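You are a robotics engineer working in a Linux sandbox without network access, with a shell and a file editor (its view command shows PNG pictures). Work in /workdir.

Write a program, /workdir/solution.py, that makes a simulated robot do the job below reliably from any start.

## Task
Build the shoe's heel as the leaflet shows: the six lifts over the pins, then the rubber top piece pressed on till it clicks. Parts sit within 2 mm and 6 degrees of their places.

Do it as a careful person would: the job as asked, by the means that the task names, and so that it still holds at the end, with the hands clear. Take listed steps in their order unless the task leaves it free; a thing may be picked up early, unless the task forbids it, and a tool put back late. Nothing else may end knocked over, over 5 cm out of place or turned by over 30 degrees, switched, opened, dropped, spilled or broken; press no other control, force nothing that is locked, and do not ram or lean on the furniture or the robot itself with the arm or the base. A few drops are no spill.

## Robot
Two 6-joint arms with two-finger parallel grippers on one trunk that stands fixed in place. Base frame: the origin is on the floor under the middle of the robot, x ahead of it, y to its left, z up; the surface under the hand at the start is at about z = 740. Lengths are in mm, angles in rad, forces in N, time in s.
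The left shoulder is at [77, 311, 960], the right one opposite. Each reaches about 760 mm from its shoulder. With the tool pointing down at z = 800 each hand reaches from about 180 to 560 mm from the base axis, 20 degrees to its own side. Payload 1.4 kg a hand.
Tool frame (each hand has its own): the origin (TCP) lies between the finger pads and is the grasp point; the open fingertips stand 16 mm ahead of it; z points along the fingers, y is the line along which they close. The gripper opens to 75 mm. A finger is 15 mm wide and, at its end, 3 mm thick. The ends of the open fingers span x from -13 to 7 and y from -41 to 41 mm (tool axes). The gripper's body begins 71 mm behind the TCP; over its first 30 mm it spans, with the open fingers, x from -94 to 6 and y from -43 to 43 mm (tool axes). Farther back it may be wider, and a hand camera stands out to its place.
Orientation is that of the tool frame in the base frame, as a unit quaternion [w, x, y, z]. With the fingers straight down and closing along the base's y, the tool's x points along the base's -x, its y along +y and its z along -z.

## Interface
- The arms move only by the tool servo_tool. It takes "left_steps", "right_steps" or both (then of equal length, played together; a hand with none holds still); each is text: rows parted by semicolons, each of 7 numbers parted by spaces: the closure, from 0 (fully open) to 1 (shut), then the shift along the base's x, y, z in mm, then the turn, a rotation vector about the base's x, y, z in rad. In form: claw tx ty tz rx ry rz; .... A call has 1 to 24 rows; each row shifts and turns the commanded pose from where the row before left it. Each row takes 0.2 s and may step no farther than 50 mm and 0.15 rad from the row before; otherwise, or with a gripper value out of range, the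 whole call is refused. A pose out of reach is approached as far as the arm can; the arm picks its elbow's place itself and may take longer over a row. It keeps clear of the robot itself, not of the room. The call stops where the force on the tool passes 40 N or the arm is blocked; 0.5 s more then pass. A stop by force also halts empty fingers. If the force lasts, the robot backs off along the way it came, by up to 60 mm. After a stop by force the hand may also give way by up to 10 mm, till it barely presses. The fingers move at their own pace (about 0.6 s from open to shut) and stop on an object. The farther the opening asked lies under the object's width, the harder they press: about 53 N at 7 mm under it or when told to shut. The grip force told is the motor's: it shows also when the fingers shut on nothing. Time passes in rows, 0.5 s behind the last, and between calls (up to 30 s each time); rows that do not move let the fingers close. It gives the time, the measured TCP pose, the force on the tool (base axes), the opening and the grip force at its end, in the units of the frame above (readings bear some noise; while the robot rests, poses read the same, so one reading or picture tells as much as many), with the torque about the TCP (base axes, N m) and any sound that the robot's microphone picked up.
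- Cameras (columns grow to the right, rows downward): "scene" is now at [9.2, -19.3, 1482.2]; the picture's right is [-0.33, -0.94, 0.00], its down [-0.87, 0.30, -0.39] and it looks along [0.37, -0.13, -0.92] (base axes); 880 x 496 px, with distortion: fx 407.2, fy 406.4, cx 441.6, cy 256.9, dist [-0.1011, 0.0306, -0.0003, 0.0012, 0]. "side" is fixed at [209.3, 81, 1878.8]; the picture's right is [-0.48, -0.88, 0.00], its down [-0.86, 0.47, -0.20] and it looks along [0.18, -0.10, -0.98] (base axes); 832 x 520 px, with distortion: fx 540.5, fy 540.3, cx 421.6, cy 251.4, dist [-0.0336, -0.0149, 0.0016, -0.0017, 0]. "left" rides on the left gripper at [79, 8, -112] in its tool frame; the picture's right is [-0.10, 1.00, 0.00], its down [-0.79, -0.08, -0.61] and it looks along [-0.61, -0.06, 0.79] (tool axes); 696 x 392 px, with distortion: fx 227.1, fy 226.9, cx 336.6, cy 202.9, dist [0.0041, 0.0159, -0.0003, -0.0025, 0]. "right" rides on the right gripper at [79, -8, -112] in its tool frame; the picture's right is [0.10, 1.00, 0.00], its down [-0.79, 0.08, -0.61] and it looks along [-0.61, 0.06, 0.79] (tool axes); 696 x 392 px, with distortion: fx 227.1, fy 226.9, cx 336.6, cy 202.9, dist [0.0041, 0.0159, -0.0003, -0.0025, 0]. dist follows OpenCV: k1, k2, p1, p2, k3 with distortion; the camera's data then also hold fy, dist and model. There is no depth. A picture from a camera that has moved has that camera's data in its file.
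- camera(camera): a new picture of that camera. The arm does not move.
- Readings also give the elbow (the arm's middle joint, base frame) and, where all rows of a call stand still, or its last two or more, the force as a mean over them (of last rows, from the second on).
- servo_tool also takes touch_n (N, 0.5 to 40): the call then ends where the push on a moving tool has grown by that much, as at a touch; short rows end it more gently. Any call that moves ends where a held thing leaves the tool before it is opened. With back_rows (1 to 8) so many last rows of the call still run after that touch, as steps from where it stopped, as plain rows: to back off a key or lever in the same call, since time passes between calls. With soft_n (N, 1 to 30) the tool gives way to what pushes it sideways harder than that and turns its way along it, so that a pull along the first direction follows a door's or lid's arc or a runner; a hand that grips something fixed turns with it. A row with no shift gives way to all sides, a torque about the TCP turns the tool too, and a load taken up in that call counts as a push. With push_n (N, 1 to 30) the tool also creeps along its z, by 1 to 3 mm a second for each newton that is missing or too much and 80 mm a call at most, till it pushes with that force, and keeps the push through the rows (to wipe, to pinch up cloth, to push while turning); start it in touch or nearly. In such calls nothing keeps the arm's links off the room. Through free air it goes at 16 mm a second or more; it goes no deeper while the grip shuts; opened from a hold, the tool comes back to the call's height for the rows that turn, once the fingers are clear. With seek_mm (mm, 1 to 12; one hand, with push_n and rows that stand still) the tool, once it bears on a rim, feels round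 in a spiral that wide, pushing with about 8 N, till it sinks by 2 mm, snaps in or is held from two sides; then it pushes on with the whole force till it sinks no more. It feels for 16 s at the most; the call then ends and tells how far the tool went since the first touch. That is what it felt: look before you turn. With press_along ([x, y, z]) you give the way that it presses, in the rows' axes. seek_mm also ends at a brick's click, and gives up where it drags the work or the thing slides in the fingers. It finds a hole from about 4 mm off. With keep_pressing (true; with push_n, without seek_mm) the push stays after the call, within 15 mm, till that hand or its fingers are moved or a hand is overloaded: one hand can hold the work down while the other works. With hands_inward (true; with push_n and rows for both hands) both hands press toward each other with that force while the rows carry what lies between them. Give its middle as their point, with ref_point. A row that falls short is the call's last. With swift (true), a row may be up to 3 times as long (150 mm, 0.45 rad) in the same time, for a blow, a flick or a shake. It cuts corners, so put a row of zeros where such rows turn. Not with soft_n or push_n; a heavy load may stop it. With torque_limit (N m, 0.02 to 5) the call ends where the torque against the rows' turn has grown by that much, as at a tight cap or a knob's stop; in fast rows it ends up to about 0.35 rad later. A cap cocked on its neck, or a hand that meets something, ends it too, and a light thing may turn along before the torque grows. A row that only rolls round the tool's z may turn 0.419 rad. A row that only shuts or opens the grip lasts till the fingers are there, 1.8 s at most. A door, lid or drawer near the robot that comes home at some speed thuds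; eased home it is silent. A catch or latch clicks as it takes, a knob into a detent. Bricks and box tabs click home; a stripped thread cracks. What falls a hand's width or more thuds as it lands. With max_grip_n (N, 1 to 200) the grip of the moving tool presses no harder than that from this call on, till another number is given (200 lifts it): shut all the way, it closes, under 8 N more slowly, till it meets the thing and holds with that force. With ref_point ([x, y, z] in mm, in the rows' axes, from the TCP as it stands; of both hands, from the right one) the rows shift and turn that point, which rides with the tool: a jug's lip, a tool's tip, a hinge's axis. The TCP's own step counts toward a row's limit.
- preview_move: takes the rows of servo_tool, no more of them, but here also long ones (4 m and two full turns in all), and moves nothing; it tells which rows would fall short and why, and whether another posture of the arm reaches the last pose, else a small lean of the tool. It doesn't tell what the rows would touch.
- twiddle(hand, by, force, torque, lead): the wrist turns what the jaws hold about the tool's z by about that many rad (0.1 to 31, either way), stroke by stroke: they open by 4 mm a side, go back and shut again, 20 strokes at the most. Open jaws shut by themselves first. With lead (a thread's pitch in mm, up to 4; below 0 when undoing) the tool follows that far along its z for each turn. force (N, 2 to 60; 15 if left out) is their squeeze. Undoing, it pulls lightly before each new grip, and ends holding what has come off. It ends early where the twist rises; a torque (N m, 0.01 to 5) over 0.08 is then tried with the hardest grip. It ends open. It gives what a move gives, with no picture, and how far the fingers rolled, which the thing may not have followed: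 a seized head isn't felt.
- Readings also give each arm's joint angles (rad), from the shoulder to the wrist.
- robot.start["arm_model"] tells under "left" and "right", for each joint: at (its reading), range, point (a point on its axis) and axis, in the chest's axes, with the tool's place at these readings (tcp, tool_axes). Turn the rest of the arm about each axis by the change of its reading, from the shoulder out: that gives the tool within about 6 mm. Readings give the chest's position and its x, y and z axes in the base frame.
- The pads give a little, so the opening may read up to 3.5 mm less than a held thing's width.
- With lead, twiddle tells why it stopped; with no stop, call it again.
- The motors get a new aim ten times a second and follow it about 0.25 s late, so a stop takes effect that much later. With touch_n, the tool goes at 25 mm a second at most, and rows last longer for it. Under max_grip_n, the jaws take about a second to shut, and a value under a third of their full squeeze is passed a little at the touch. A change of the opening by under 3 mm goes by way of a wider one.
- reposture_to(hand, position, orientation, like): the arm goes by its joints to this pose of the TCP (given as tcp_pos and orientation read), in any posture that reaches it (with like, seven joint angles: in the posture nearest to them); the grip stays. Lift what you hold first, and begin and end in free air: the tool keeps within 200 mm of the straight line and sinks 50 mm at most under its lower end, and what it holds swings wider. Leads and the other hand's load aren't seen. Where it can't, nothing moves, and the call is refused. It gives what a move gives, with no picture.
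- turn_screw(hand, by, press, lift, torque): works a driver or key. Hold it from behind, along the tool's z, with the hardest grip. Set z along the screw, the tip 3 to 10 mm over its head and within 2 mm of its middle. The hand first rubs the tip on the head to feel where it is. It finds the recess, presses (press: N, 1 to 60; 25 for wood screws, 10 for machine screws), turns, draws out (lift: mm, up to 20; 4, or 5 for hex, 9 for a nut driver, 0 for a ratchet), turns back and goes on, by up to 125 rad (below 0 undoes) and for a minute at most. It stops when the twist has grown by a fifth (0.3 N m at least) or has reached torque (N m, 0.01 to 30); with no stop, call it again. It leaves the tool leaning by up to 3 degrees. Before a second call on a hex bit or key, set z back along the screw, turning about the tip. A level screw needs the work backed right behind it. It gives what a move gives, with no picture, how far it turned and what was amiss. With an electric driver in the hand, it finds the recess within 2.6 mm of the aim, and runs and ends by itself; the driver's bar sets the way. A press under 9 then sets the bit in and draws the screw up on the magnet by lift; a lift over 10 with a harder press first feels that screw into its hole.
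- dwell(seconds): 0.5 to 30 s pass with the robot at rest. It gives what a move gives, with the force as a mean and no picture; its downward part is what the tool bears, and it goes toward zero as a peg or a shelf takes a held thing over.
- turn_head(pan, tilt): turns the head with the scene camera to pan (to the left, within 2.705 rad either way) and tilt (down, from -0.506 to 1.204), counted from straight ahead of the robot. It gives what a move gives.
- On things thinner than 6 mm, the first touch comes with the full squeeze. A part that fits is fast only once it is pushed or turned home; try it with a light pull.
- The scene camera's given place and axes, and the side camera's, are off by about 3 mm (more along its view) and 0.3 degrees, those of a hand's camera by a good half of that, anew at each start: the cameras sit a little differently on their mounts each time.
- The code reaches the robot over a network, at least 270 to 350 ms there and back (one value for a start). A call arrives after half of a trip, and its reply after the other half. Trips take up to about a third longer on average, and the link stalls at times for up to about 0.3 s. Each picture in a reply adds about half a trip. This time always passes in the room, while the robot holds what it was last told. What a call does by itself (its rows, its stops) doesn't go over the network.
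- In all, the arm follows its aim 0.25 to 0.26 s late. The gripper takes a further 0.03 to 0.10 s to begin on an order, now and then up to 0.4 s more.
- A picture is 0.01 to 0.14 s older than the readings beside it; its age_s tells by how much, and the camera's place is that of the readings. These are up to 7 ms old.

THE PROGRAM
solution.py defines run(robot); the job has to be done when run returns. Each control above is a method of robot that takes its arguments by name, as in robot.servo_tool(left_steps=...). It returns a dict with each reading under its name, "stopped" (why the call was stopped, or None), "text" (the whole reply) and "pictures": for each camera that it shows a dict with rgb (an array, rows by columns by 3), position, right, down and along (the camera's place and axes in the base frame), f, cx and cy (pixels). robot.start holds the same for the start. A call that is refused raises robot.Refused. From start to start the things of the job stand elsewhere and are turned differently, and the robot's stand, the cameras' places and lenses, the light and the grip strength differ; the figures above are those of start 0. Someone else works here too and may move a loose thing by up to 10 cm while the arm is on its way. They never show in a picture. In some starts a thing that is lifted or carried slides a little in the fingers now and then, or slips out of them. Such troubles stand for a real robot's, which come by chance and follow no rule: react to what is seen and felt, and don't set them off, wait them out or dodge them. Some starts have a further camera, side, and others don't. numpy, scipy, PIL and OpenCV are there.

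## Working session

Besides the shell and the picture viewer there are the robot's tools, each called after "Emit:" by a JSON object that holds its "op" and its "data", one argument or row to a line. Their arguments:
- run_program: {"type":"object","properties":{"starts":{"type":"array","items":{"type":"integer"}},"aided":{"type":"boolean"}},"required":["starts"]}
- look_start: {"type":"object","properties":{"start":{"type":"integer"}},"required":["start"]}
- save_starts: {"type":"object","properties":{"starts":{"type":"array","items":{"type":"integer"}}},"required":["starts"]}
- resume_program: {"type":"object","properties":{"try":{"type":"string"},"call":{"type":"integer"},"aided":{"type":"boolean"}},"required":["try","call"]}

Start 0 reads:
t: 0.0
left_tcp_pos: [258.9, 463.6, 1021.8]
left_orientation: [0.001, 0.0, 1.0, 0.008]
left_contact_force: [0.1, 0.4, 1.0]
left_moment: [0.01, 0.0, 0.01]
left_gripper_width: 75.0
left_grasp_force: 0.1
left_joint angles: [-0.586, 0.08, 0.0, 1.574, 1.477, 1.583, -0.585]
left_elbow: [94.1, 323.0, 1223.0]
right_tcp_pos: [263.8, -459.2, 1021.4]
right_orientation: [0.001, 0.001, 1.0, -0.008]
right_contact_force: [-0.1, 0.2, -0.1]
right_moment: [-0.01, -0.01, -0.04]
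right_gripper_width: 75.0
right_grasp_force: 0.1
right_joint angles: [-0.564, 0.086, 0.0, 1.571, 1.475, 1.583, -0.562]
right_elbow: [96.0, -322.8, 1223.1]
chest position: [0.0, 0.1, 960.0]
chest axes: [[1.0, 0.0, 0.0], [0.0, 1.0, 0.0], [0.0, 0.0, 1.0]]
head pan, tilt: [-0.335, 1.166]
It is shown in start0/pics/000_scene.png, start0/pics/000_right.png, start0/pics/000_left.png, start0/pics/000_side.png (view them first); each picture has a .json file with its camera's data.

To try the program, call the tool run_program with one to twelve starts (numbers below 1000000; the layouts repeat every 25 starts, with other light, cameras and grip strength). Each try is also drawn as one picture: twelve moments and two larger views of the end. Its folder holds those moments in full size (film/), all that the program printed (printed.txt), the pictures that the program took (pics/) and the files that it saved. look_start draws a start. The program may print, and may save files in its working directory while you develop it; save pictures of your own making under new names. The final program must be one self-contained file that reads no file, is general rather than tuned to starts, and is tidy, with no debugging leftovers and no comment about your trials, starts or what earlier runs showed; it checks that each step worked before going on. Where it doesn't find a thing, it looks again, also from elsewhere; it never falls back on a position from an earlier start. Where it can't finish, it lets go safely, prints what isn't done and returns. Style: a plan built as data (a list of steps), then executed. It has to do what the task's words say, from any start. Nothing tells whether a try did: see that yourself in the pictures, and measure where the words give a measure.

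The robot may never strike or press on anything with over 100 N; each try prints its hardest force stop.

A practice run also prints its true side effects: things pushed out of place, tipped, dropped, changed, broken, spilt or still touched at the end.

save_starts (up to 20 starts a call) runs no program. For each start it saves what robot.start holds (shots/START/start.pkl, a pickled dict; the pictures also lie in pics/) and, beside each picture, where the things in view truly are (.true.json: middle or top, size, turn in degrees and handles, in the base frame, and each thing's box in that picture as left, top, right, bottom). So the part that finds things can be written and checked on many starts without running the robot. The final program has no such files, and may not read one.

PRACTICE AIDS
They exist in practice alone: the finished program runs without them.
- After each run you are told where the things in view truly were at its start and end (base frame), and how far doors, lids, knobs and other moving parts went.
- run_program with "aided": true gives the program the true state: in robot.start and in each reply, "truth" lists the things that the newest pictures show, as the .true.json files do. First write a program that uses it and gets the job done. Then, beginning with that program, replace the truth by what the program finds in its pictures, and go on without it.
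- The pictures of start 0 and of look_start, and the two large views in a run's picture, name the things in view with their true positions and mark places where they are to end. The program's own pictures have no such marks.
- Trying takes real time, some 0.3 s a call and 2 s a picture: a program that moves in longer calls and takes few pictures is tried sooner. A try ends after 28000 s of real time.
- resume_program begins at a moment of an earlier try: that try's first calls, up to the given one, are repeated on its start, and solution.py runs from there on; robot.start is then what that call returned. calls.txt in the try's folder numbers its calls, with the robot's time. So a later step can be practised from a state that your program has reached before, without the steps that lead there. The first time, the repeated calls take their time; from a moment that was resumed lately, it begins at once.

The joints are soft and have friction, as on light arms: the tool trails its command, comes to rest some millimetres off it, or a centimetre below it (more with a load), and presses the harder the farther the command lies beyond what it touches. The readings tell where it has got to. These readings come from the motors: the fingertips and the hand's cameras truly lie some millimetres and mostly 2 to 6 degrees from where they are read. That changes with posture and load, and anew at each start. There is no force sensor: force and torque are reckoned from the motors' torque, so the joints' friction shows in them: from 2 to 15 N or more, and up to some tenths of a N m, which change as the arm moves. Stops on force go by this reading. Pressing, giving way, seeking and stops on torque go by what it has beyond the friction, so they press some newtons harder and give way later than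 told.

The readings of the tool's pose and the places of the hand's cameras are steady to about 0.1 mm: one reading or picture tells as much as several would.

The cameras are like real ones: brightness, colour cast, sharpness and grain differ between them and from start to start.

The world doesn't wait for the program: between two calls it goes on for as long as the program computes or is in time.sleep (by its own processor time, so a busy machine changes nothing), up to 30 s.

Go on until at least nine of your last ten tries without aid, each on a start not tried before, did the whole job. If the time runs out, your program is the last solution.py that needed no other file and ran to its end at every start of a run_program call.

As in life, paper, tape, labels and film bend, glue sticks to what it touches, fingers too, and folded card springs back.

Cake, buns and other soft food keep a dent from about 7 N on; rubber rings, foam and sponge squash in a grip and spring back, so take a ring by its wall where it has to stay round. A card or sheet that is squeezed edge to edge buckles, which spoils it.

```bash
cd /workdir; ls -laR . | head -60; cat start0/pics/*.json; nproc; free -g; python3 -V; python3 -c "import cv2, scipy, numpy; print(cv2.__version__, scipy.__version__, numpy.__version__)"; pip list 2>/dev/null
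```

```text
.:
total 16
drwxr-xr-x  4 agent agent 4096 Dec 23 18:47 .
drwxr-xr-x 22 root  root  4096 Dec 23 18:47 ..
drwxr-xr-x  2 agent agent 4096 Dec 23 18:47 pics
drwxr-xr-x  3 agent agent 4096 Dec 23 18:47 start0

./pics:
total 8
drwxr-xr-x 2 agent agent 4096 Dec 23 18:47 .
drwxr-xr-x 4 agent agent 4096 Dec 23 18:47 ..

./start0:
total 12
drwxr-xr-x 3 agent agent 4096 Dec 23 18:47 .
drwxr-xr-x 4 agent agent 4096 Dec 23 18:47 ..
drwxr-xr-x 2 agent agent 4096 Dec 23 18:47 pics

./start0/pics:
total 1812
drwxr-xr-x 2 agent agent   4096 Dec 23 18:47 .
drwxr-xr-x 3 agent agent   4096 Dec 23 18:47 ..
-rw-r--r-- 1 agent agent    273 Jan  1  1970 000_left.json
-rw-r--r-- 1 agent agent 320600 Jan  1  1970 000_left.png
-rw-r--r-- 1 agent agent    276 Jan  1  1970 000_right.json
-rw-r--r-- 1 agent agent 314424 Jan  1  1970 000_right.png
-rw-r--r-- 1 agent agent    272 Jan  1  1970 000_scene.json
-rw-r--r-- 1 agent agent 639618 Jan  1  1970 000_scene.png
-rw-r--r-- 1 agent agent    276 Jan  1  1970 000_side.json
-rw-r--r-- 1 agent agent 547500 Jan  1  1970 000_side.png
{"position": [179.9, 469.0, 1134.1], "right": [0.096, 0.9953, 0.0148], "down": [0.7867, -0.085, 0.6116], "along": [0.6098, -0.047, -0.7911], "f": 227.1, "cx": 336.6, "cy": 202.9, "fy": 226.9, "dist": [0.0041, 0.0159, -0.0003, -0.0025, 0], "model": "radial", "age_s": 0.127}{"position": [183.8, -465.5, 1133.6], "right": [-0.0963, 0.9952, -0.016], "down": [0.7863, 0.0859, 0.6118], "along": [0.6102, 0.0463, -0.7909], "f": 227.1, "cx": 336.6, "cy": 202.9, "fy": 226.9, "dist": [0.0041, 0.0159, -0.0003, -0.0025, 0], "model": "radial", "age_s": 0.107}{"position": [9.2, -19.3, 1482.2], "right": [-0.329, -0.9443, 0.0], "down": [-0.8678, 0.3024, -0.3943], "along": [0.3724, -0.1297, -0.919], "f": 407.2, "cx": 441.6, "cy": 256.9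, "fy": 406.4, "dist": [-0.1011, 0.0306, -0.0003, 0.0012, 0], "model": "radial", "age_s": 0.124}{"position": [209.3, 81.0, 1878.8], "right": [-0.4817, -0.8763, 0.0], "down": [-0.8578, 0.4715, -0.2045], "along": [0.1792, -0.0985, -0.9789], "f": 540.5, "cx": 421.6, "cy": 251.4, "fy": 540.3, "dist": [-0.0336, -0.0149, 0.0016, -0.0017, 0], "model": "radial", "age_s": 0.112}2
               total        used        free      shared  buff/cache   available
Mem:               3           0           3           0           0           3
Swap:              0           0           0
Python 3.13.15
4.12.0 1.16.1 2.3.5
```

View /workdir/start0/pics/000_scene.png

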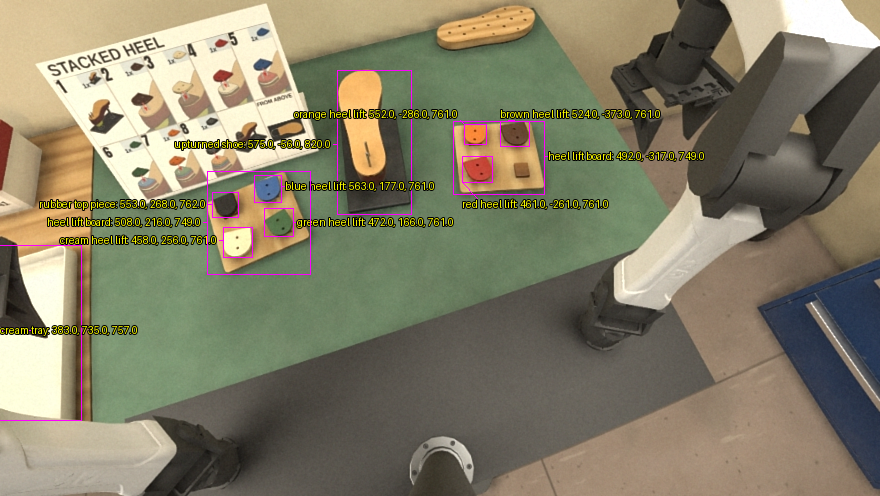

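View /workdir/start0/pics/000_right.png

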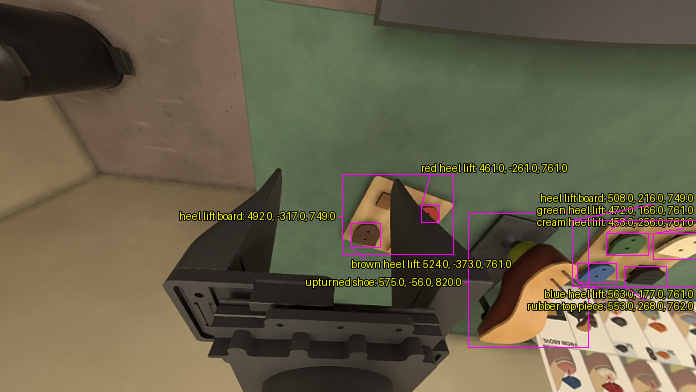

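View /workdir/start0/pics/000_left.png

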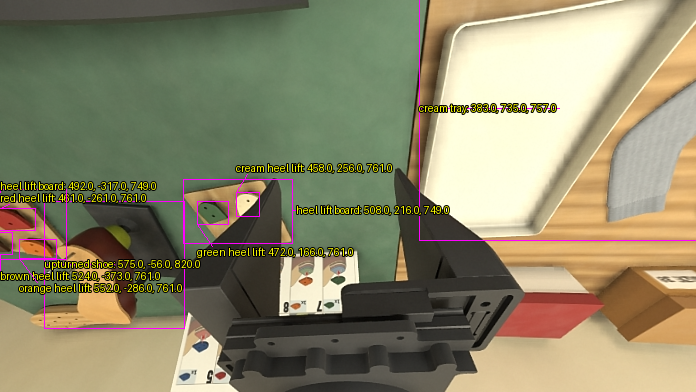

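View /workdir/start0/pics/000_side.png

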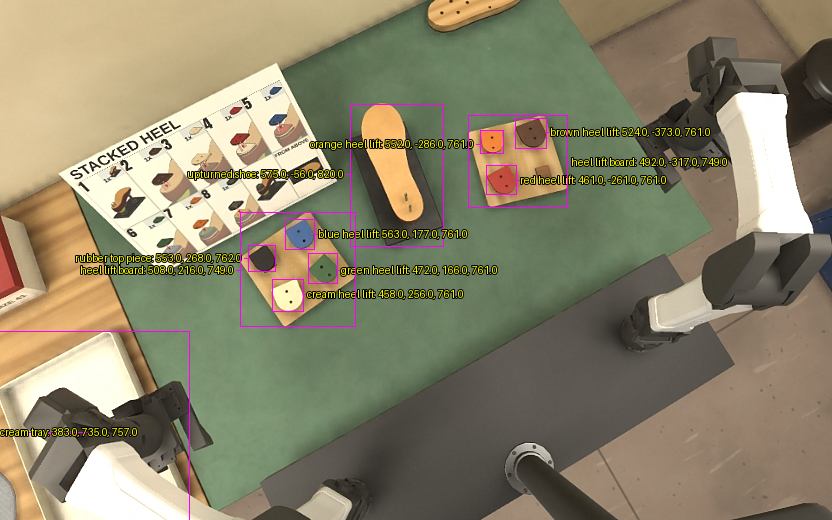

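Emit:
{"op": "save_starts", "data": {
  "starts": [0,1,2,3,4,5,6,7,8,9,10,11]
}}

```text
shots/0: start.pkl, pics/000_scene.true.json, pics/000_right.true.json, pics/000_left.true.json, pics/000_side.true.json
shots/1: start.pkl, pics/000_scene.true.json, pics/000_right.true.json, pics/000_left.true.json, pics/000_side.true.json
shots/2: start.pkl, pics/000_scene.true.json, pics/000_right.true.json, pics/000_left.true.json, pics/000_side.true.json
shots/3: start.pkl, pics/000_scene.true.json, pics/000_right.true.json, pics/000_left.true.json, pics/000_side.true.json
shots/4: start.pkl, pics/000_scene.true.json, pics/000_right.true.json, pics/000_left.true.json, pics/000_side.true.json
shots/5: start.pkl, pics/000_scene.true.json, pics/000_right.true.json, pics/000_left.true.json, pics/000_side.true.json
shots/6: start.pkl, pics/000_scene.true.json, pics/000_right.true.json, pics/000_left.true.json, pics/000_side.true.json
shots/7: start.pkl, pics/000_scene.true.json, pics/000_right.true.json, pics/000_left.true.json, pics/000_side.true.json
shots/8: start.pkl, pics/000_scene.true.json, pics/000_right.true.json, pics/000_left.true.json, pics/000_side.true.json
shots/9: start.pkl, pics/000_scene.true.json, pics/000_right.true.json, pics/000_left.true.json, pics/000_side.true.json
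shots/10: start.pkl, pics/000_scene.true.json, pics/000_right.true.json, pics/000_left.true.json, pics/000_side.true.json
shots/11: start.pkl, pics/000_scene.true.json, pics/000_right.true.json, pics/000_left.true.json, pics/000_side.true.json
```

Emit:
{"op": "save_starts", "data": {
  "starts": [12,13,14,15]
}}

```text
shots/12: start.pkl, pics/000_scene.true.json, pics/000_right.true.json, pics/000_left.true.json, pics/000_side.true.json
shots/13: start.pkl, pics/000_scene.true.json, pics/000_right.true.json, pics/000_left.true.json, pics/000_side.true.json
shots/14: start.pkl, pics/000_scene.true.json, pics/000_right.true.json, pics/000_left.true.json, pics/000_side.true.json
shots/15: start.pkl, pics/000_scene.true.json, pics/000_right.true.json, pics/000_left.true.json, pics/000_side.true.json
```

```bash
cd /workdir; ls -R shots/0; cat shots/0/pics/000_scene.true.json; echo; python3 -c "
import pickle
s=pickle.load(open('shots/0/start.pkl','rb'))
for k,v in s.items():
    if k=='pictures':
        for c,p in v.items(): print(c,{a:(b if a!='rgb' else b.shape) for a,b in p.items()})
    else: print(k,':',v)
"
```

```text
shots/0:
pics
start.pkl

shots/0/pics:
000_left.json
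000_left.png
000_left.true.json
000_right.json
000_right.png
000_right.true.json
000_scene.json
000_scene.png
000_scene.true.json
000_side.json
000_side.png
000_side.true.json
{"time_s": 0.0, "things": [{"name": "upturned shoe", "centre": [575.0, -56.0, 820.0], "size": [130.0, 260.0, 159.0], "yaw": -99.0, "tilt": 0, "foot_top_z": [740.0, 899.0], "box": [337, 70, 411, 214]}, {"name": "brown heel lift", "centre": [524.0, -373.0, 761.0], "size": [58.0, 60.0, 6.0], "yaw": -97.0, "tilt": 0, "foot_top_z": [758.0, 764.0], "box": [500, 121, 529, 146]}, {"name": "cream heel lift", "centre": [458.0, 256.0, 761.0], "size": [56.0, 58.0, 6.0], "yaw": -95.0, "tilt": 0, "foot_top_z": [758.0, 764.0], "box": [223, 227, 252, 257]}, {"name": "red heel lift", "centre": [461.0, -261.0, 761.0], "size": [53.0, 56.0, 6.0], "yaw": -90.0, "tilt": 0, "foot_top_z": [758.0, 764.0], "box": [462, 156, 492, 182]}, {"name": "blue heel lift", "centre": [563.0, 177.0, 761.0], "size": [51.0, 55.0, 6.0], "yaw": -88.0, "tilt": 0, "foot_top_z": [758.0, 764.0], "box": [254, 175, 281, 202]}, {"name": "green heel lift", "centre": [472.0, 166.0, 761.0], "size": [48.0, 53.0, 6.0], "yaw": -73.0, "tilt": 0, "foot_top_z": [758.0, 764.0], "box": [264, 208, 293, 236]}, {"name": "orange heel lift", "centre": [552.0, -286.0, 761.0], "size": [46.0, 51.0, 6.0], "yaw": -114.0, "tilt": 0, "foot_top_z": [758.0, 764.0], "box": [464, 124, 486, 144]}, {"name": "rubber top piece", "centre": [553.0, 268.0, 762.0], "size": [44.0, 50.0, 9.0], "yaw": -83.0, "tilt": 0, "foot_top_z": [758.0, 767.0], "box": [212, 192, 238, 217]}, {"name": "heel lift board", "centre": [492.0, -317.0, 749.0], "size": [180.0, 180.0, 18.0], "yaw": -105.0, "tilt": 0, "foot_top_z": [740.0, 758.0], "box": [453, 121, 544, 194]}, {"name": "cream tray", "centre":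 [383.0, 735.0, 757.0], "size": [260.0, 380.0, 35.0], "yaw": -90.0, "tilt": 0, "foot_top_z": [740.0, 775.0], "box": [-16, 245, 81, 420]}, {"name": "heel lift board", "centre": [508.0, 216.0, 749.0], "size": [180.0, 180.0, 18.0], "yaw": -83.0, "tilt": 0, "foot_top_z": [740.0, 758.0], "box": [207, 171, 310, 274]}]}
stopped : None
text : t: 0.0
left_tcp_pos: [258.9, 463.6, 1021.8]
left_orientation: [0.001, 0.0, 1.0, 0.008]
left_contact_force: [0.1, 0.4, 1.0]
left_moment: [0.01, 0.0, 0.01]
left_gripper_width: 75.0
left_grasp_force: 0.1
left_joint angles: [-0.586, 0.08, 0.0, 1.574, 1.477, 1.583, -0.585]
left_elbow: [94.1, 323.0, 1223.0]
right_tcp_pos: [263.8, -459.2, 1021.4]
right_orientation: [0.001, 0.001, 1.0, -0.008]
right_contact_force: [-0.1, 0.2, -0.1]
right_moment: [-0.01, -0.01, -0.04]
right_gripper_width: 75.0
right_grasp_force: 0.1
right_joint angles: [-0.564, 0.086, 0.0, 1.571, 1.475, 1.583, -0.562]
right_elbow: [96.0, -322.8, 1223.1]
chest position: [0.0, 0.1, 960.0]
chest axes: [[1.0, 0.0, 0.0], [0.0, 1.0, 0.0], [0.0, 0.0, 1.0]]
head pan, tilt: [-0.335, 1.166]
t : 0.0
left_tcp_pos : [258.9, 463.6, 1021.8]
left_orientation : [0.001, 0.0, 1.0, 0.008]
left_contact_force : [0.1, 0.4, 1.0]
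left_moment : [0.01, 0.0, 0.01]
left_gripper_width : 75.0
left_grasp_force : 0.1
left_joint angles : [-0.586, 0.08, 0.0, 1.574, 1.477, 1.583, -0.585]
left_elbow : [94.1, 323.0, 1223.0]
right_tcp_pos : [263.8, -459.2, 1021.4]
right_orientation : [0.001, 0.001, 1.0, -0.008]
right_contact_force : [-0.1, 0.2, -0.1]
right_moment : [-0.01, -0.01, -0.04]
right_gripper_width : 75.0
right_grasp_force : 0.1
right_joint angles : [-0.564, 0.086, 0.0, 1.571, 1.475, 1.583, -0.562]
right_elbow : [96.0, -322.8, 1223.1]
chest position : [0.0, 0.1, 960.0]
chest axes : [[1.0, 0.0, 0.0], [0.0, 1.0, 0.0], [0.0, 0.0, 1.0]]
head pan, tilt : [-0.335, 1.166]
scene {'position': array([   9.2,  -19.3, 1482.2]), 'right': array([-0.329 , -0.9443,  0.    ]), 'down': array([-0.8678,  0.3024, -0.3943]), 'along': array([ 0.3724, -0.1297, -0.919 ]), 'f': 407.2, 'cx': 441.6, 'cy': 256.9, 'fy': 406.4, 'dist': array([-0.1011,  0.0306, -0.0003,  0.0012,  0.    ]), 'model': 'radial', 'age_s': 0.124, 'rgb': (496, 880, 3)}
right {'position': array([ 183.8, -465.5, 1133.6]), 'right': array([-0.0963,  0.9952, -0.016 ]), 'down': array([0.7863, 0.0859, 0.6118]), 'along': array([ 0.6102,  0.0463, -0.7909]), 'f': 227.1, 'cx': 336.6, 'cy': 202.9, 'fy': 226.9, 'dist': array([ 0.0041,  0.0159, -0.0003, -0.0025,  0.    ]), 'model': 'radial', 'age_s': 0.107, 'rgb': (392, 696, 3)}
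left {'position': array([ 179.9,  469. , 1134.1]), 'right': array([0.096 , 0.9953, 0.0148]), 'down': array([ 0.7867, -0.085 ,  0.6116]), 'along': array([ 0.6098, -0.047 , -0.7911]), 'f': 227.1, 'cx': 336.6, 'cy': 202.9, 'fy': 226.9, 'dist': array([ 0.0041,  0.0159, -0.0003, -0.0025,  0.    ]), 'model': 'radial', 'age_s': 0.127, 'rgb': (392, 696, 3)}
side {'position': array([ 209.3,   81. , 1878.8]), 'right': array([-0.4817, -0.8763,  0.    ]), 'down': array([-0.8578,  0.4715, -0.2045]), 'along': array([ 0.1792, -0.0985, -0.9789]), 'f': 540.5, 'cx': 421.6, 'cy': 251.4, 'fy': 540.3, 'dist': array([-0.0336, -0.0149,  0.0016, -0.0017,  0.    ]), 'model': 'radial', 'age_s': 0.112, 'rgb': (520, 832, 3)}
arm_model : {'left': {'at': [-0.58573, 0.08098, 0.0, 1.57481, 1.47637, 1.58266, -0.58503], 'range': [[-2.58309, 3.01942], [-1.53589, 2.05949], [0.0, 0.0], [0.03491, 3.05433], [-1.53589, 1.53589], [0.03491, 3.10669], [-2.05949, 2.05949]], 'point': [[60.0, 300.0, -40.9], [76.7, 311.0, 0.0], [76.7, 311.0, 0.0], [94.5, 322.8, 263.1], [302.1, 460.6, 302.1], [335.6, 482.8, 228.5], [302.8, 461.5, 192.9]], 'axis': [[0.0, 0.0, -1.0], [-0.5528, 0.8333, 0.0], [0.0, 0.0, 0.0], [-0.5528, 0.8333, 0.0], [-0.5528, 0.8333, 0.0], [0.8333, 0.5527, 0.0096], [-0.0014, -0.0152, 0.9999]], 'slides': [False, False, False, False, False, False, False], 'tcp': [258.9, 463.5, 61.8], 'tool_axes': [[-1.0, -0.0007, -0.0014], [-0.0007, 0.9999, 0.0152], [0.0014, 0.0152, -0.9999]]}, 'right': {'at': [-0.56426, 0.08639, 0.0, 1.57062, 1.47428, 1.58284, -0.56269], 'range': [[-2.58309, 3.01942], [-1.53589, 2.05949], [0.0, 0.0], [0.03491, 3.05433], [-1.53589, 1.53589], [0.03491, 3.10669], [-2.05949, 2.05949]], 'point': [[60.0, -300.0, -40.9], [76.9, -310.7, 0.0], [76.9, -310.7, 0.0], [96.2, -322.9, 263.0], [306.8, -456.2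, 301.7], [340.8, -477.7, 228.1], [307.5, -457.2, 192.4]], 'axis': [[0.0, 0.0, 1.0], [0.5349, 0.8449, 0.0], [0.0, 0.0, 0.0], [0.5349, 0.8449, 0.0], [0.5349, 0.8449, 0.0], [-0.8449, 0.5348, -0.0104], [0.0023, -0.0157, -0.9999]], 'slides': [False, False, False, False, False, False, False], 'tcp': [263.8, -459.1, 61.3], 'tool_axes': [[-1.0, 0.0016, -0.0023], [0.0017, 0.9999, -0.0157], [0.0023, -0.0157, -0.9999]]}}
```

```bash
cd /workdir; mkdir -p tmp; cat > tmp/m.py <<'E'
import cv2, numpy as np, json
ims=[cv2.imread(f'shots/{i}/pics/000_scene.png') for i in range(16)]
for i,im in enumerate(ims):
    print(i,im.shape)
def grid(l,n):
    h=max(i.shape[0] for i in l); w=max(i.shape[1] for i in l)
    l=[cv2.copyMakeBorder(i,0,h-i.shape[0],0,w-i.shape[1],0) for i in l]
    return np.vstack([np.hstack(l[i:i+n]) for i in range(0,len(l),n)])
cv2.imwrite('tmp/a.png',grid(ims[:6],2))
cv2.imwrite('tmp/b.png',grid(ims[6:12],2))
cv2.imwrite('tmp/c.png',cv2.resize(ims[0][0:280,20:580],None,fx=3,fy=3,interpolation=cv2.INTER_CUBIC))
for i in range(16):
    t=json.load(open(f'shots/{i}/pics/000_scene.true.json'))
    print(i,[(x['name'].split()[0],[int(v) for v in x['centre']],int(x['yaw']),[int(v) for v in x['size']]) for x in t['things'] if 'heel' in x['name'] or 'shoe' in x['name'] or 'rubber' in x['name']])
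E
python3 tmp/m.py
```

```text
0 (496, 880, 3)
1 (496, 880, 3)
2 (496, 880, 3)
3 (496, 880, 3)
4 (496, 880, 3)
5 (496, 880, 3)
6 (496, 880, 3)
7 (496, 880, 3)
8 (496, 880, 3)
9 (496, 880, 3)
10 (496, 880, 3)
11 (496, 880, 3)
12 (496, 880, 3)
13 (496, 880, 3)
14 (496, 880, 3)
15 (496, 880, 3)
0 [('upturned', [575, -56, 820], -99, [130, 260, 159]), ('brown', [524, -373, 761], -97, [58, 60, 6]), ('cream', [458, 256, 761], -95, [56, 58, 6]), ('red', [461, -261, 761], -90, [53, 56, 6]), ('blue', [563, 177, 761], -88, [51, 55, 6]), ('green', [472, 166, 761], -73, [48, 53, 6]), ('orange', [552, -286, 761], -114, [46, 51, 6]), ('rubber', [553, 268, 762], -83, [44, 50, 9]), ('heel', [492, -317, 749], -105, [180, 180, 18]), ('heel', [508, 216, 749], -83, [180, 180, 18])]
1 [('upturned', [575, -44, 820], -105, [130, 260, 159]), ('brown', [539, -359, 761], -85, [58, 60, 6]), ('cream', [466, 280, 761], -115, [56, 58, 6]), ('red', [454, -261, 761], -78, [53, 56, 6]), ('blue', [537, 169, 761], -108, [51, 55, 6]), ('green', [449, 190, 761], -93, [48, 53, 6]), ('orange', [548, -268, 761], -102, [46, 51, 6]), ('rubber', [560, 259, 762], -103, [44, 50, 9]), ('heel', [495, -310, 749], -93, [180, 180, 18]), ('heel', [500, 225, 749], -103, [180, 180, 18])]
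2 [('upturned', [574, -13, 820], -91, [130, 260, 159]), ('brown', [518, -376, 761], -96, [58, 60, 6]), ('cream', [450, 258, 761], -88, [56, 58, 6]), ('red', [453, -264, 761], -89, [53, 56, 6]), ('blue', [563, 191, 761], -81, [51, 55, 6]), ('green', [474, 170, 761], -66, [48, 53, 6]), ('orange', [545, -288, 761], -113, [46, 51, 6]), ('rubber', [544, 281, 762], -76, [44, 50, 9]), ('heel', [505, 224, 749], -76, [180, 180, 18]), ('heel', [485, -320, 749], -104, [180, 180, 18])]
3 [('upturned', [582, -55, 820], -96, [130, 260, 159]), ('brown', [530, -351, 761], -79, [58, 60, 6]), ('cream', [455, 262, 761], -97, [56, 58, 6]), ('red', [436, -262, 761], -72, [53, 56, 6]), ('blue', [556, 178, 761], -90, [51, 55, 6]), ('green', [465, 172, 761], -75, [48, 53, 6]), ('orange', [530, -259, 761], -96, [46, 51, 6]), ('rubber', [551, 270, 762], -85, [44, 50, 9]), ('heel', [482, -307, 749], -87, [180, 180, 18]), ('heel', [504, 220, 749], -85, [180, 180, 18])]
4 [('upturned', [571, -61, 820], -96, [130, 260, 159]), ('brown', [559, -366, 761], -66, [58, 60, 6]), ('cream', [460, 273, 761], -108, [56, 58, 6]), ('red', [446, -302, 761], -59, [53, 56, 6]), ('blue', [544, 172, 761], -101, [51, 55, 6]), ('green', [453, 182, 761], -86, [48, 53, 6]), ('orange', [537, -277, 761], -83, [46, 51, 6]), ('rubber', [556, 263, 762], -96, [44, 50, 9]), ('heel', [502, -335, 749], -74, [180, 180, 18]), ('heel', [500, 223, 749], -96, [180, 180, 18])]
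5 [('upturned', [595, -27, 820], -90, [130, 260, 159]), ('brown', [578, -372, 761], -74, [58, 60, 6]), ('cream', [484, 277, 761], -95, [56, 58, 6]), ('red', [475, -294, 761], -67, [53, 56, 6]), ('blue', [588, 197, 761], -88, [51, 55, 6]), ('green', [497, 187, 761], -73, [48, 53, 6]), ('orange', [569, -281, 761], -91, [46, 51, 6]), ('rubber', [579, 289, 762], -83, [44, 50, 9])]
6 [('upturned', [579, -32, 820], -88, [130, 260, 159]), ('brown', [546, -350, 761], -67, [58, 60, 6]), ('cream', [462, 259, 761], -108, [56, 58, 6]), ('red', [435, -284, 761], -60, [53, 56, 6]), ('blue', [545, 157, 761], -101, [51, 55, 6]), ('green', [455, 168, 761], -86, [48, 53, 6]), ('orange', [527, -261, 761], -84, [46, 51, 6]), ('rubber', [558, 248, 762], -96, [44, 50, 9]), ('heel', [490, -317, 749], -75, [180, 180, 18]), ('heel', [502, 208, 749], -96, [180, 180, 18])]
7 [('upturned', [585, -38, 820], -88, [130, 260, 159]), ('brown', [544, -360, 761], -74, [58, 60, 6]), ('cream', [471, 271, 761], -104, [56, 58, 6]), ('red', [442, -280, 761], -67, [53, 56, 6]), ('blue', [562, 176, 761], -97, [51, 55, 6]), ('green', [471, 180, 761], -82, [48, 53, 6]), ('orange', [536, -269, 761], -91, [46, 51, 6]), ('rubber', [567, 268, 762], -92, [44, 50, 9]), ('heel', [492, -321, 749], -82, [180, 180, 18])]
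8 [('upturned', [582, -35, 820], -99, [130, 260, 159]), ('brown', [525, -346, 761], -81, [58, 60, 6]), ('cream', [434, 285, 761], -97, [56, 58, 6]), ('red', [433, -255, 761], -74, [53, 56, 6]), ('blue', [536, 201, 761], -90, [51, 55, 6]), ('green', [445, 194, 761], -75, [48, 53, 6]), ('orange', [528, -255, 761], -98, [46, 51, 6]), ('rubber', [530, 293, 762], -85, [44, 50, 9]), ('heel', [478, -301, 749], -89, [180, 180, 18]), ('heel', [483, 243, 749], -85, [180, 180, 18])]
9 [('upturned', [573, -60, 820], -88, [130, 260, 159]), ('brown', [546, -338, 761], -74, [58, 60, 6]), ('cream', [468, 287, 761], -103, [56, 58, 6]), ('red', [444, -258, 761], -67, [53, 56, 6]), ('blue', [560, 194, 761], -96, [51, 55, 6]), ('green', [469, 196, 761], -81, [48, 53, 6]), ('orange', [538, -247, 761], -91, [46, 51, 6]), ('rubber', [564, 286, 762], -91, [44, 50, 9]), ('heel', [494, -298, 749], -82, [180, 180, 18]), ('heel', [512, 241, 749], -91, [180, 180, 18])]
10 [('upturned', [576, -40, 820], -78, [130, 260, 159]), ('brown', [539, -353, 761], -71, [58, 60, 6]), ('cream', [442, 269, 761], -98, [56, 58, 6]), ('red', [433, -279, 761], -64, [53, 56, 6]), ('blue', [542, 184, 761], -91, [51, 55, 6]), ('green', [451, 178, 761], -76, [48, 53, 6]), ('orange', [526, -262, 761], -88, [46, 51, 6]), ('rubber', [538, 276, 762], -86, [44, 50, 9]), ('heel', [485, -316, 749], -79, [180, 180, 18]), ('heel', [490, 227, 749], -86, [180, 180, 18])]
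11 [('upturned', [577, -52, 820], -95, [130, 260, 159]), ('brown', [541, -355, 761], -88, [58, 60, 6]), ('cream', [453, 281, 761], -107, [56, 58, 6]), ('red', [461, -254, 761], -81, [53, 56, 6]), ('blue', [539, 182, 761], -100, [51, 55, 6]), ('green', [448, 190, 761], -85, [48, 53, 6]), ('orange', [555, -265, 761], -105, [46, 51, 6]), ('rubber', [549, 273, 762], -95, [44, 50, 9]), ('heel', [500, -305, 749], -96, [180, 180, 18]), ('heel', [494, 232, 749], -95, [180, 180, 18])]
12 [('upturned', [563, -57, 820], -72, [130, 260, 159]), ('brown', [536, -385, 761], -83, [58, 60, 6]), ('cream', [455, 272, 761], -103, [56, 58, 6]), ('red', [447, -291, 761], -76, [53, 56, 6]), ('blue', [547, 179, 761], -96, [51, 55, 6]), ('green', [456, 181, 761], -81, [48, 53, 6]), ('orange', [542, -294, 761], -100, [46, 51, 6]), ('rubber', [551, 272, 762], -91, [44, 50, 9]), ('heel', [491, -338, 749], -91, [180, 180, 18]), ('heel', [499, 226, 749], -91, [180, 180, 18])]
13 [('upturned', [584, -49, 820], -83, [130, 260, 159]), ('brown', [539, -376, 761], -79, [58, 60, 6]), ('cream', [449, 274, 761], -100, [56, 58, 6]), ('red', [444, -288, 761], -72, [53, 56, 6]), ('blue', [546, 186, 761], -93, [51, 55, 6]), ('green', [455, 183, 761], -78, [48, 53, 6]), ('orange', [539, -285, 761], -96, [46, 51, 6]), ('rubber', [545, 278, 762], -88, [44, 50, 9]), ('heel', [490, -332, 749], -87, [180, 180, 18]), ('heel', [496, 230, 749], -88, [180, 180, 18])]
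14 [('upturned', [578, -47, 820], -86, [130, 260, 159]), ('brown', [536, -317, 761], -71, [58, 60, 6]), ('cream', [460, 269, 761], -102, [56, 58, 6]), ('red', [430, -243, 761], -64, [53, 56, 6]), ('blue', [555, 178, 761], -95, [51, 55, 6]), ('green', [464, 178, 761], -80, [48, 53, 6]), ('orange', [523, -226, 761], -88, [46, 51, 6]), ('rubber', [557, 270, 762], -90, [44, 50, 9]), ('heel', [482, -280, 749], -79, [180, 180, 18]), ('heel', [506, 224, 749], -90, [180, 180, 18])]
15 [('upturned', [582, -42, 820], -105, [130, 260, 159]), ('brown', [548, -352, 761], -66, [58, 60, 6]), ('cream', [444, 270, 761], -94, [56, 58, 6]), ('red', [435, -289, 761], -59, [53, 56, 6]), ('blue', [550, 193, 761], -87, [51, 55, 6]), ('green', [459, 180, 761], -72, [48, 53, 6]), ('orange', [526, -263, 761], -83, [46, 51, 6]), ('rubber', [539, 284, 762], -82, [44, 50, 9]), ('heel', [490, -321, 749], -74, [180, 180, 18]), ('heel', [495, 231, 749], -82, [180, 180, 18])]
```

View /workdir/tmp/a.png

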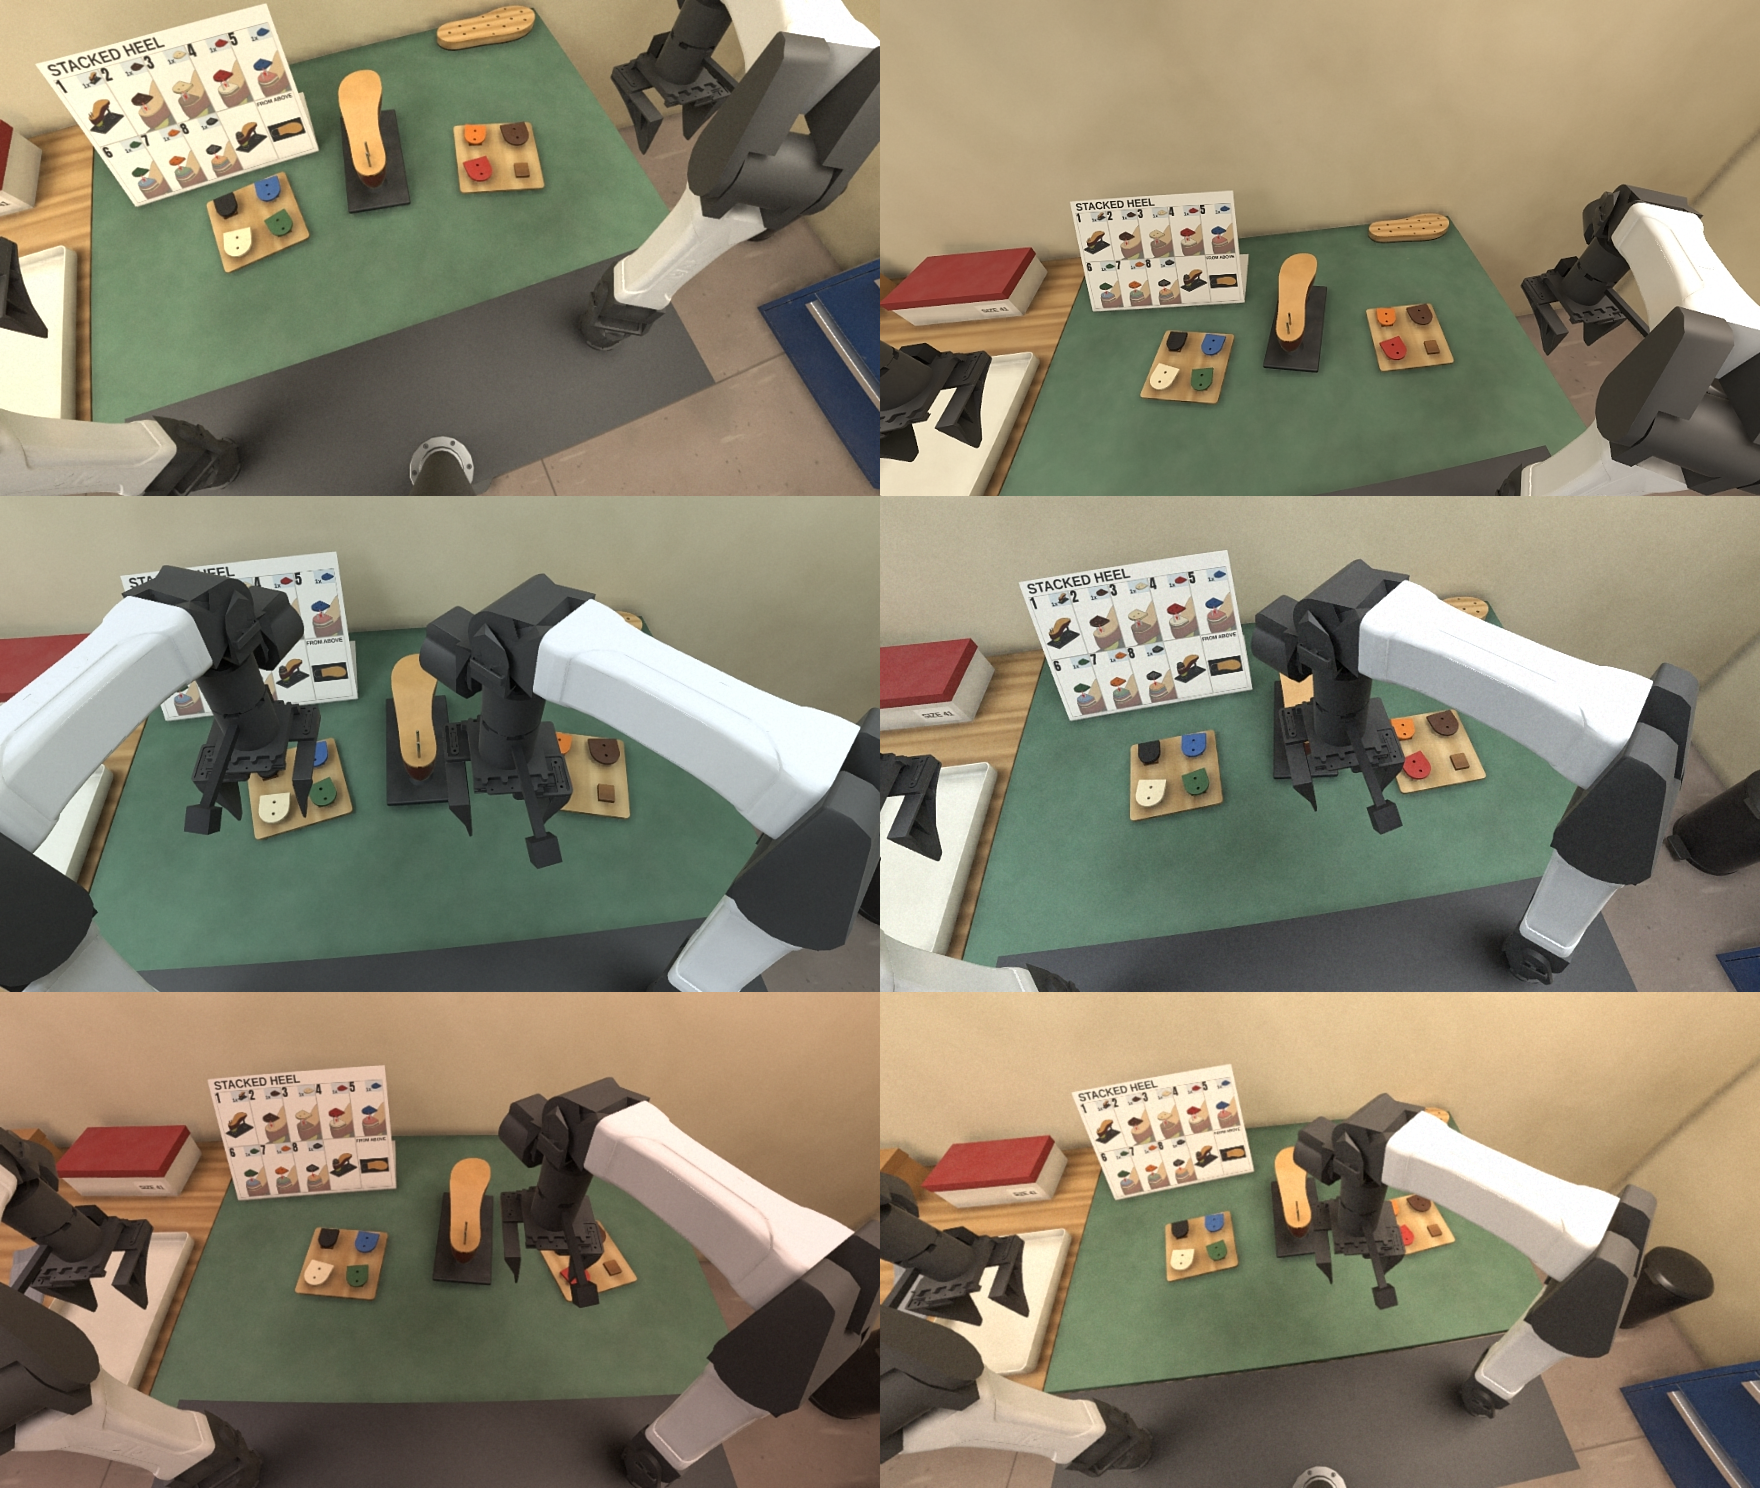

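View /workdir/tmp/c.png

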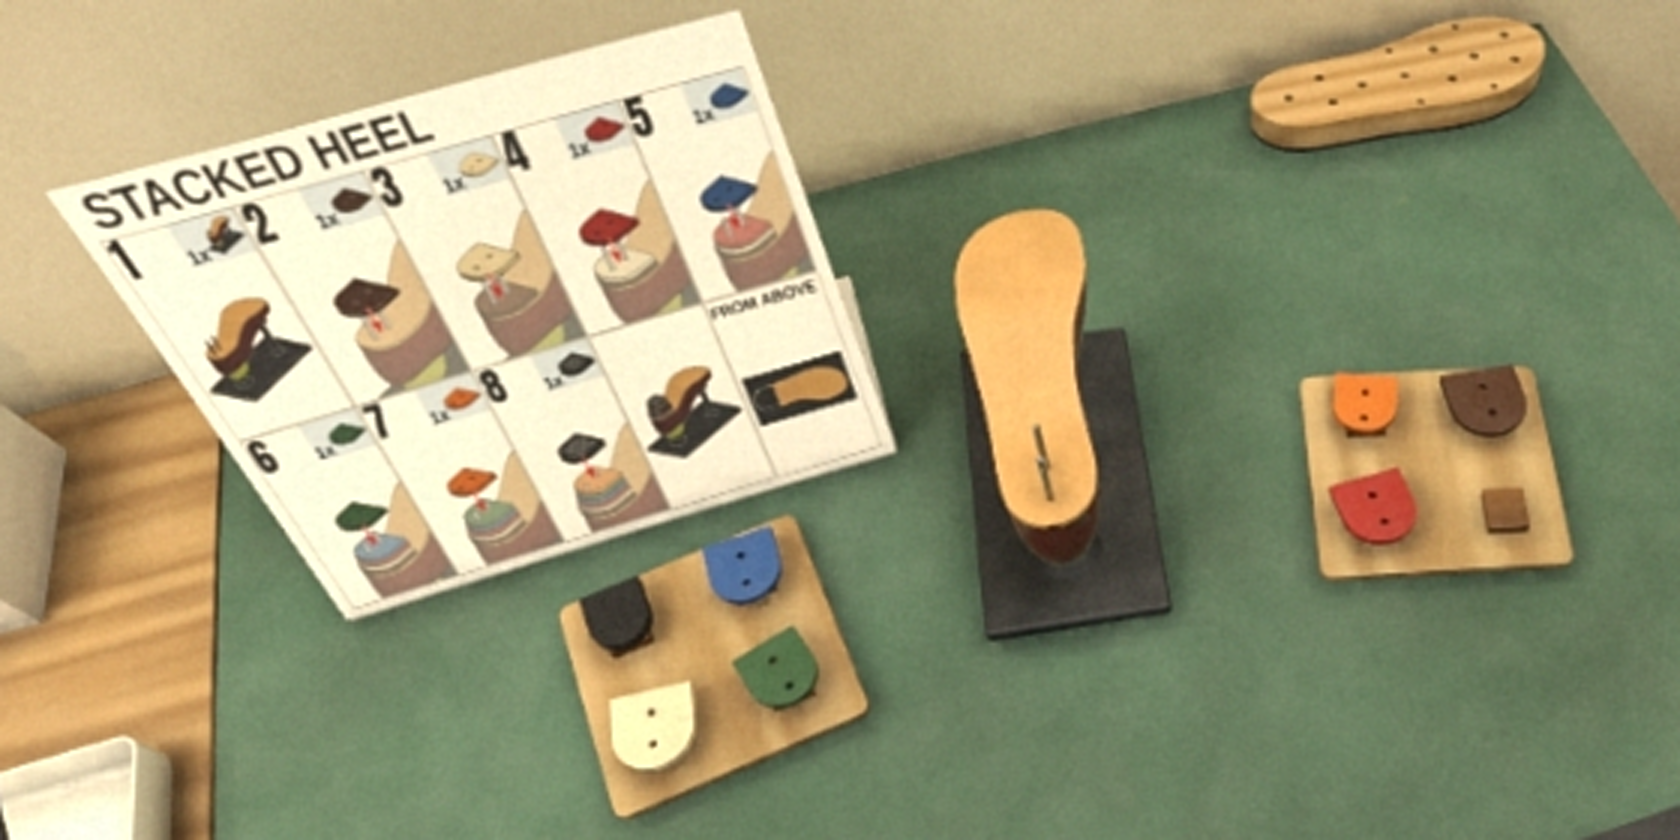

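Emit:
{"op": "save_starts", "data": {
  "starts": [25,26,27,28,50,51]
}}

```text
shots/25: start.pkl, pics/000_scene.true.json, pics/000_right.true.json, pics/000_left.true.json, pics/000_side.true.json
shots/26: start.pkl, pics/000_scene.true.json, pics/000_right.true.json, pics/000_left.true.json, pics/000_side.true.json
shots/27: start.pkl, pics/000_scene.true.json, pics/000_right.true.json, pics/000_left.true.json, pics/000_side.true.json
shots/28: start.pkl, pics/000_scene.true.json, pics/000_right.true.json, pics/000_left.true.json, pics/000_side.true.json
shots/50: start.pkl, pics/000_scene.true.json, pics/000_right.true.json, pics/000_left.true.json, pics/000_side.true.json
shots/51: start.pkl, pics/000_scene.true.json, pics/000_right.true.json, pics/000_left.true.json, pics/000_side.true.json
```

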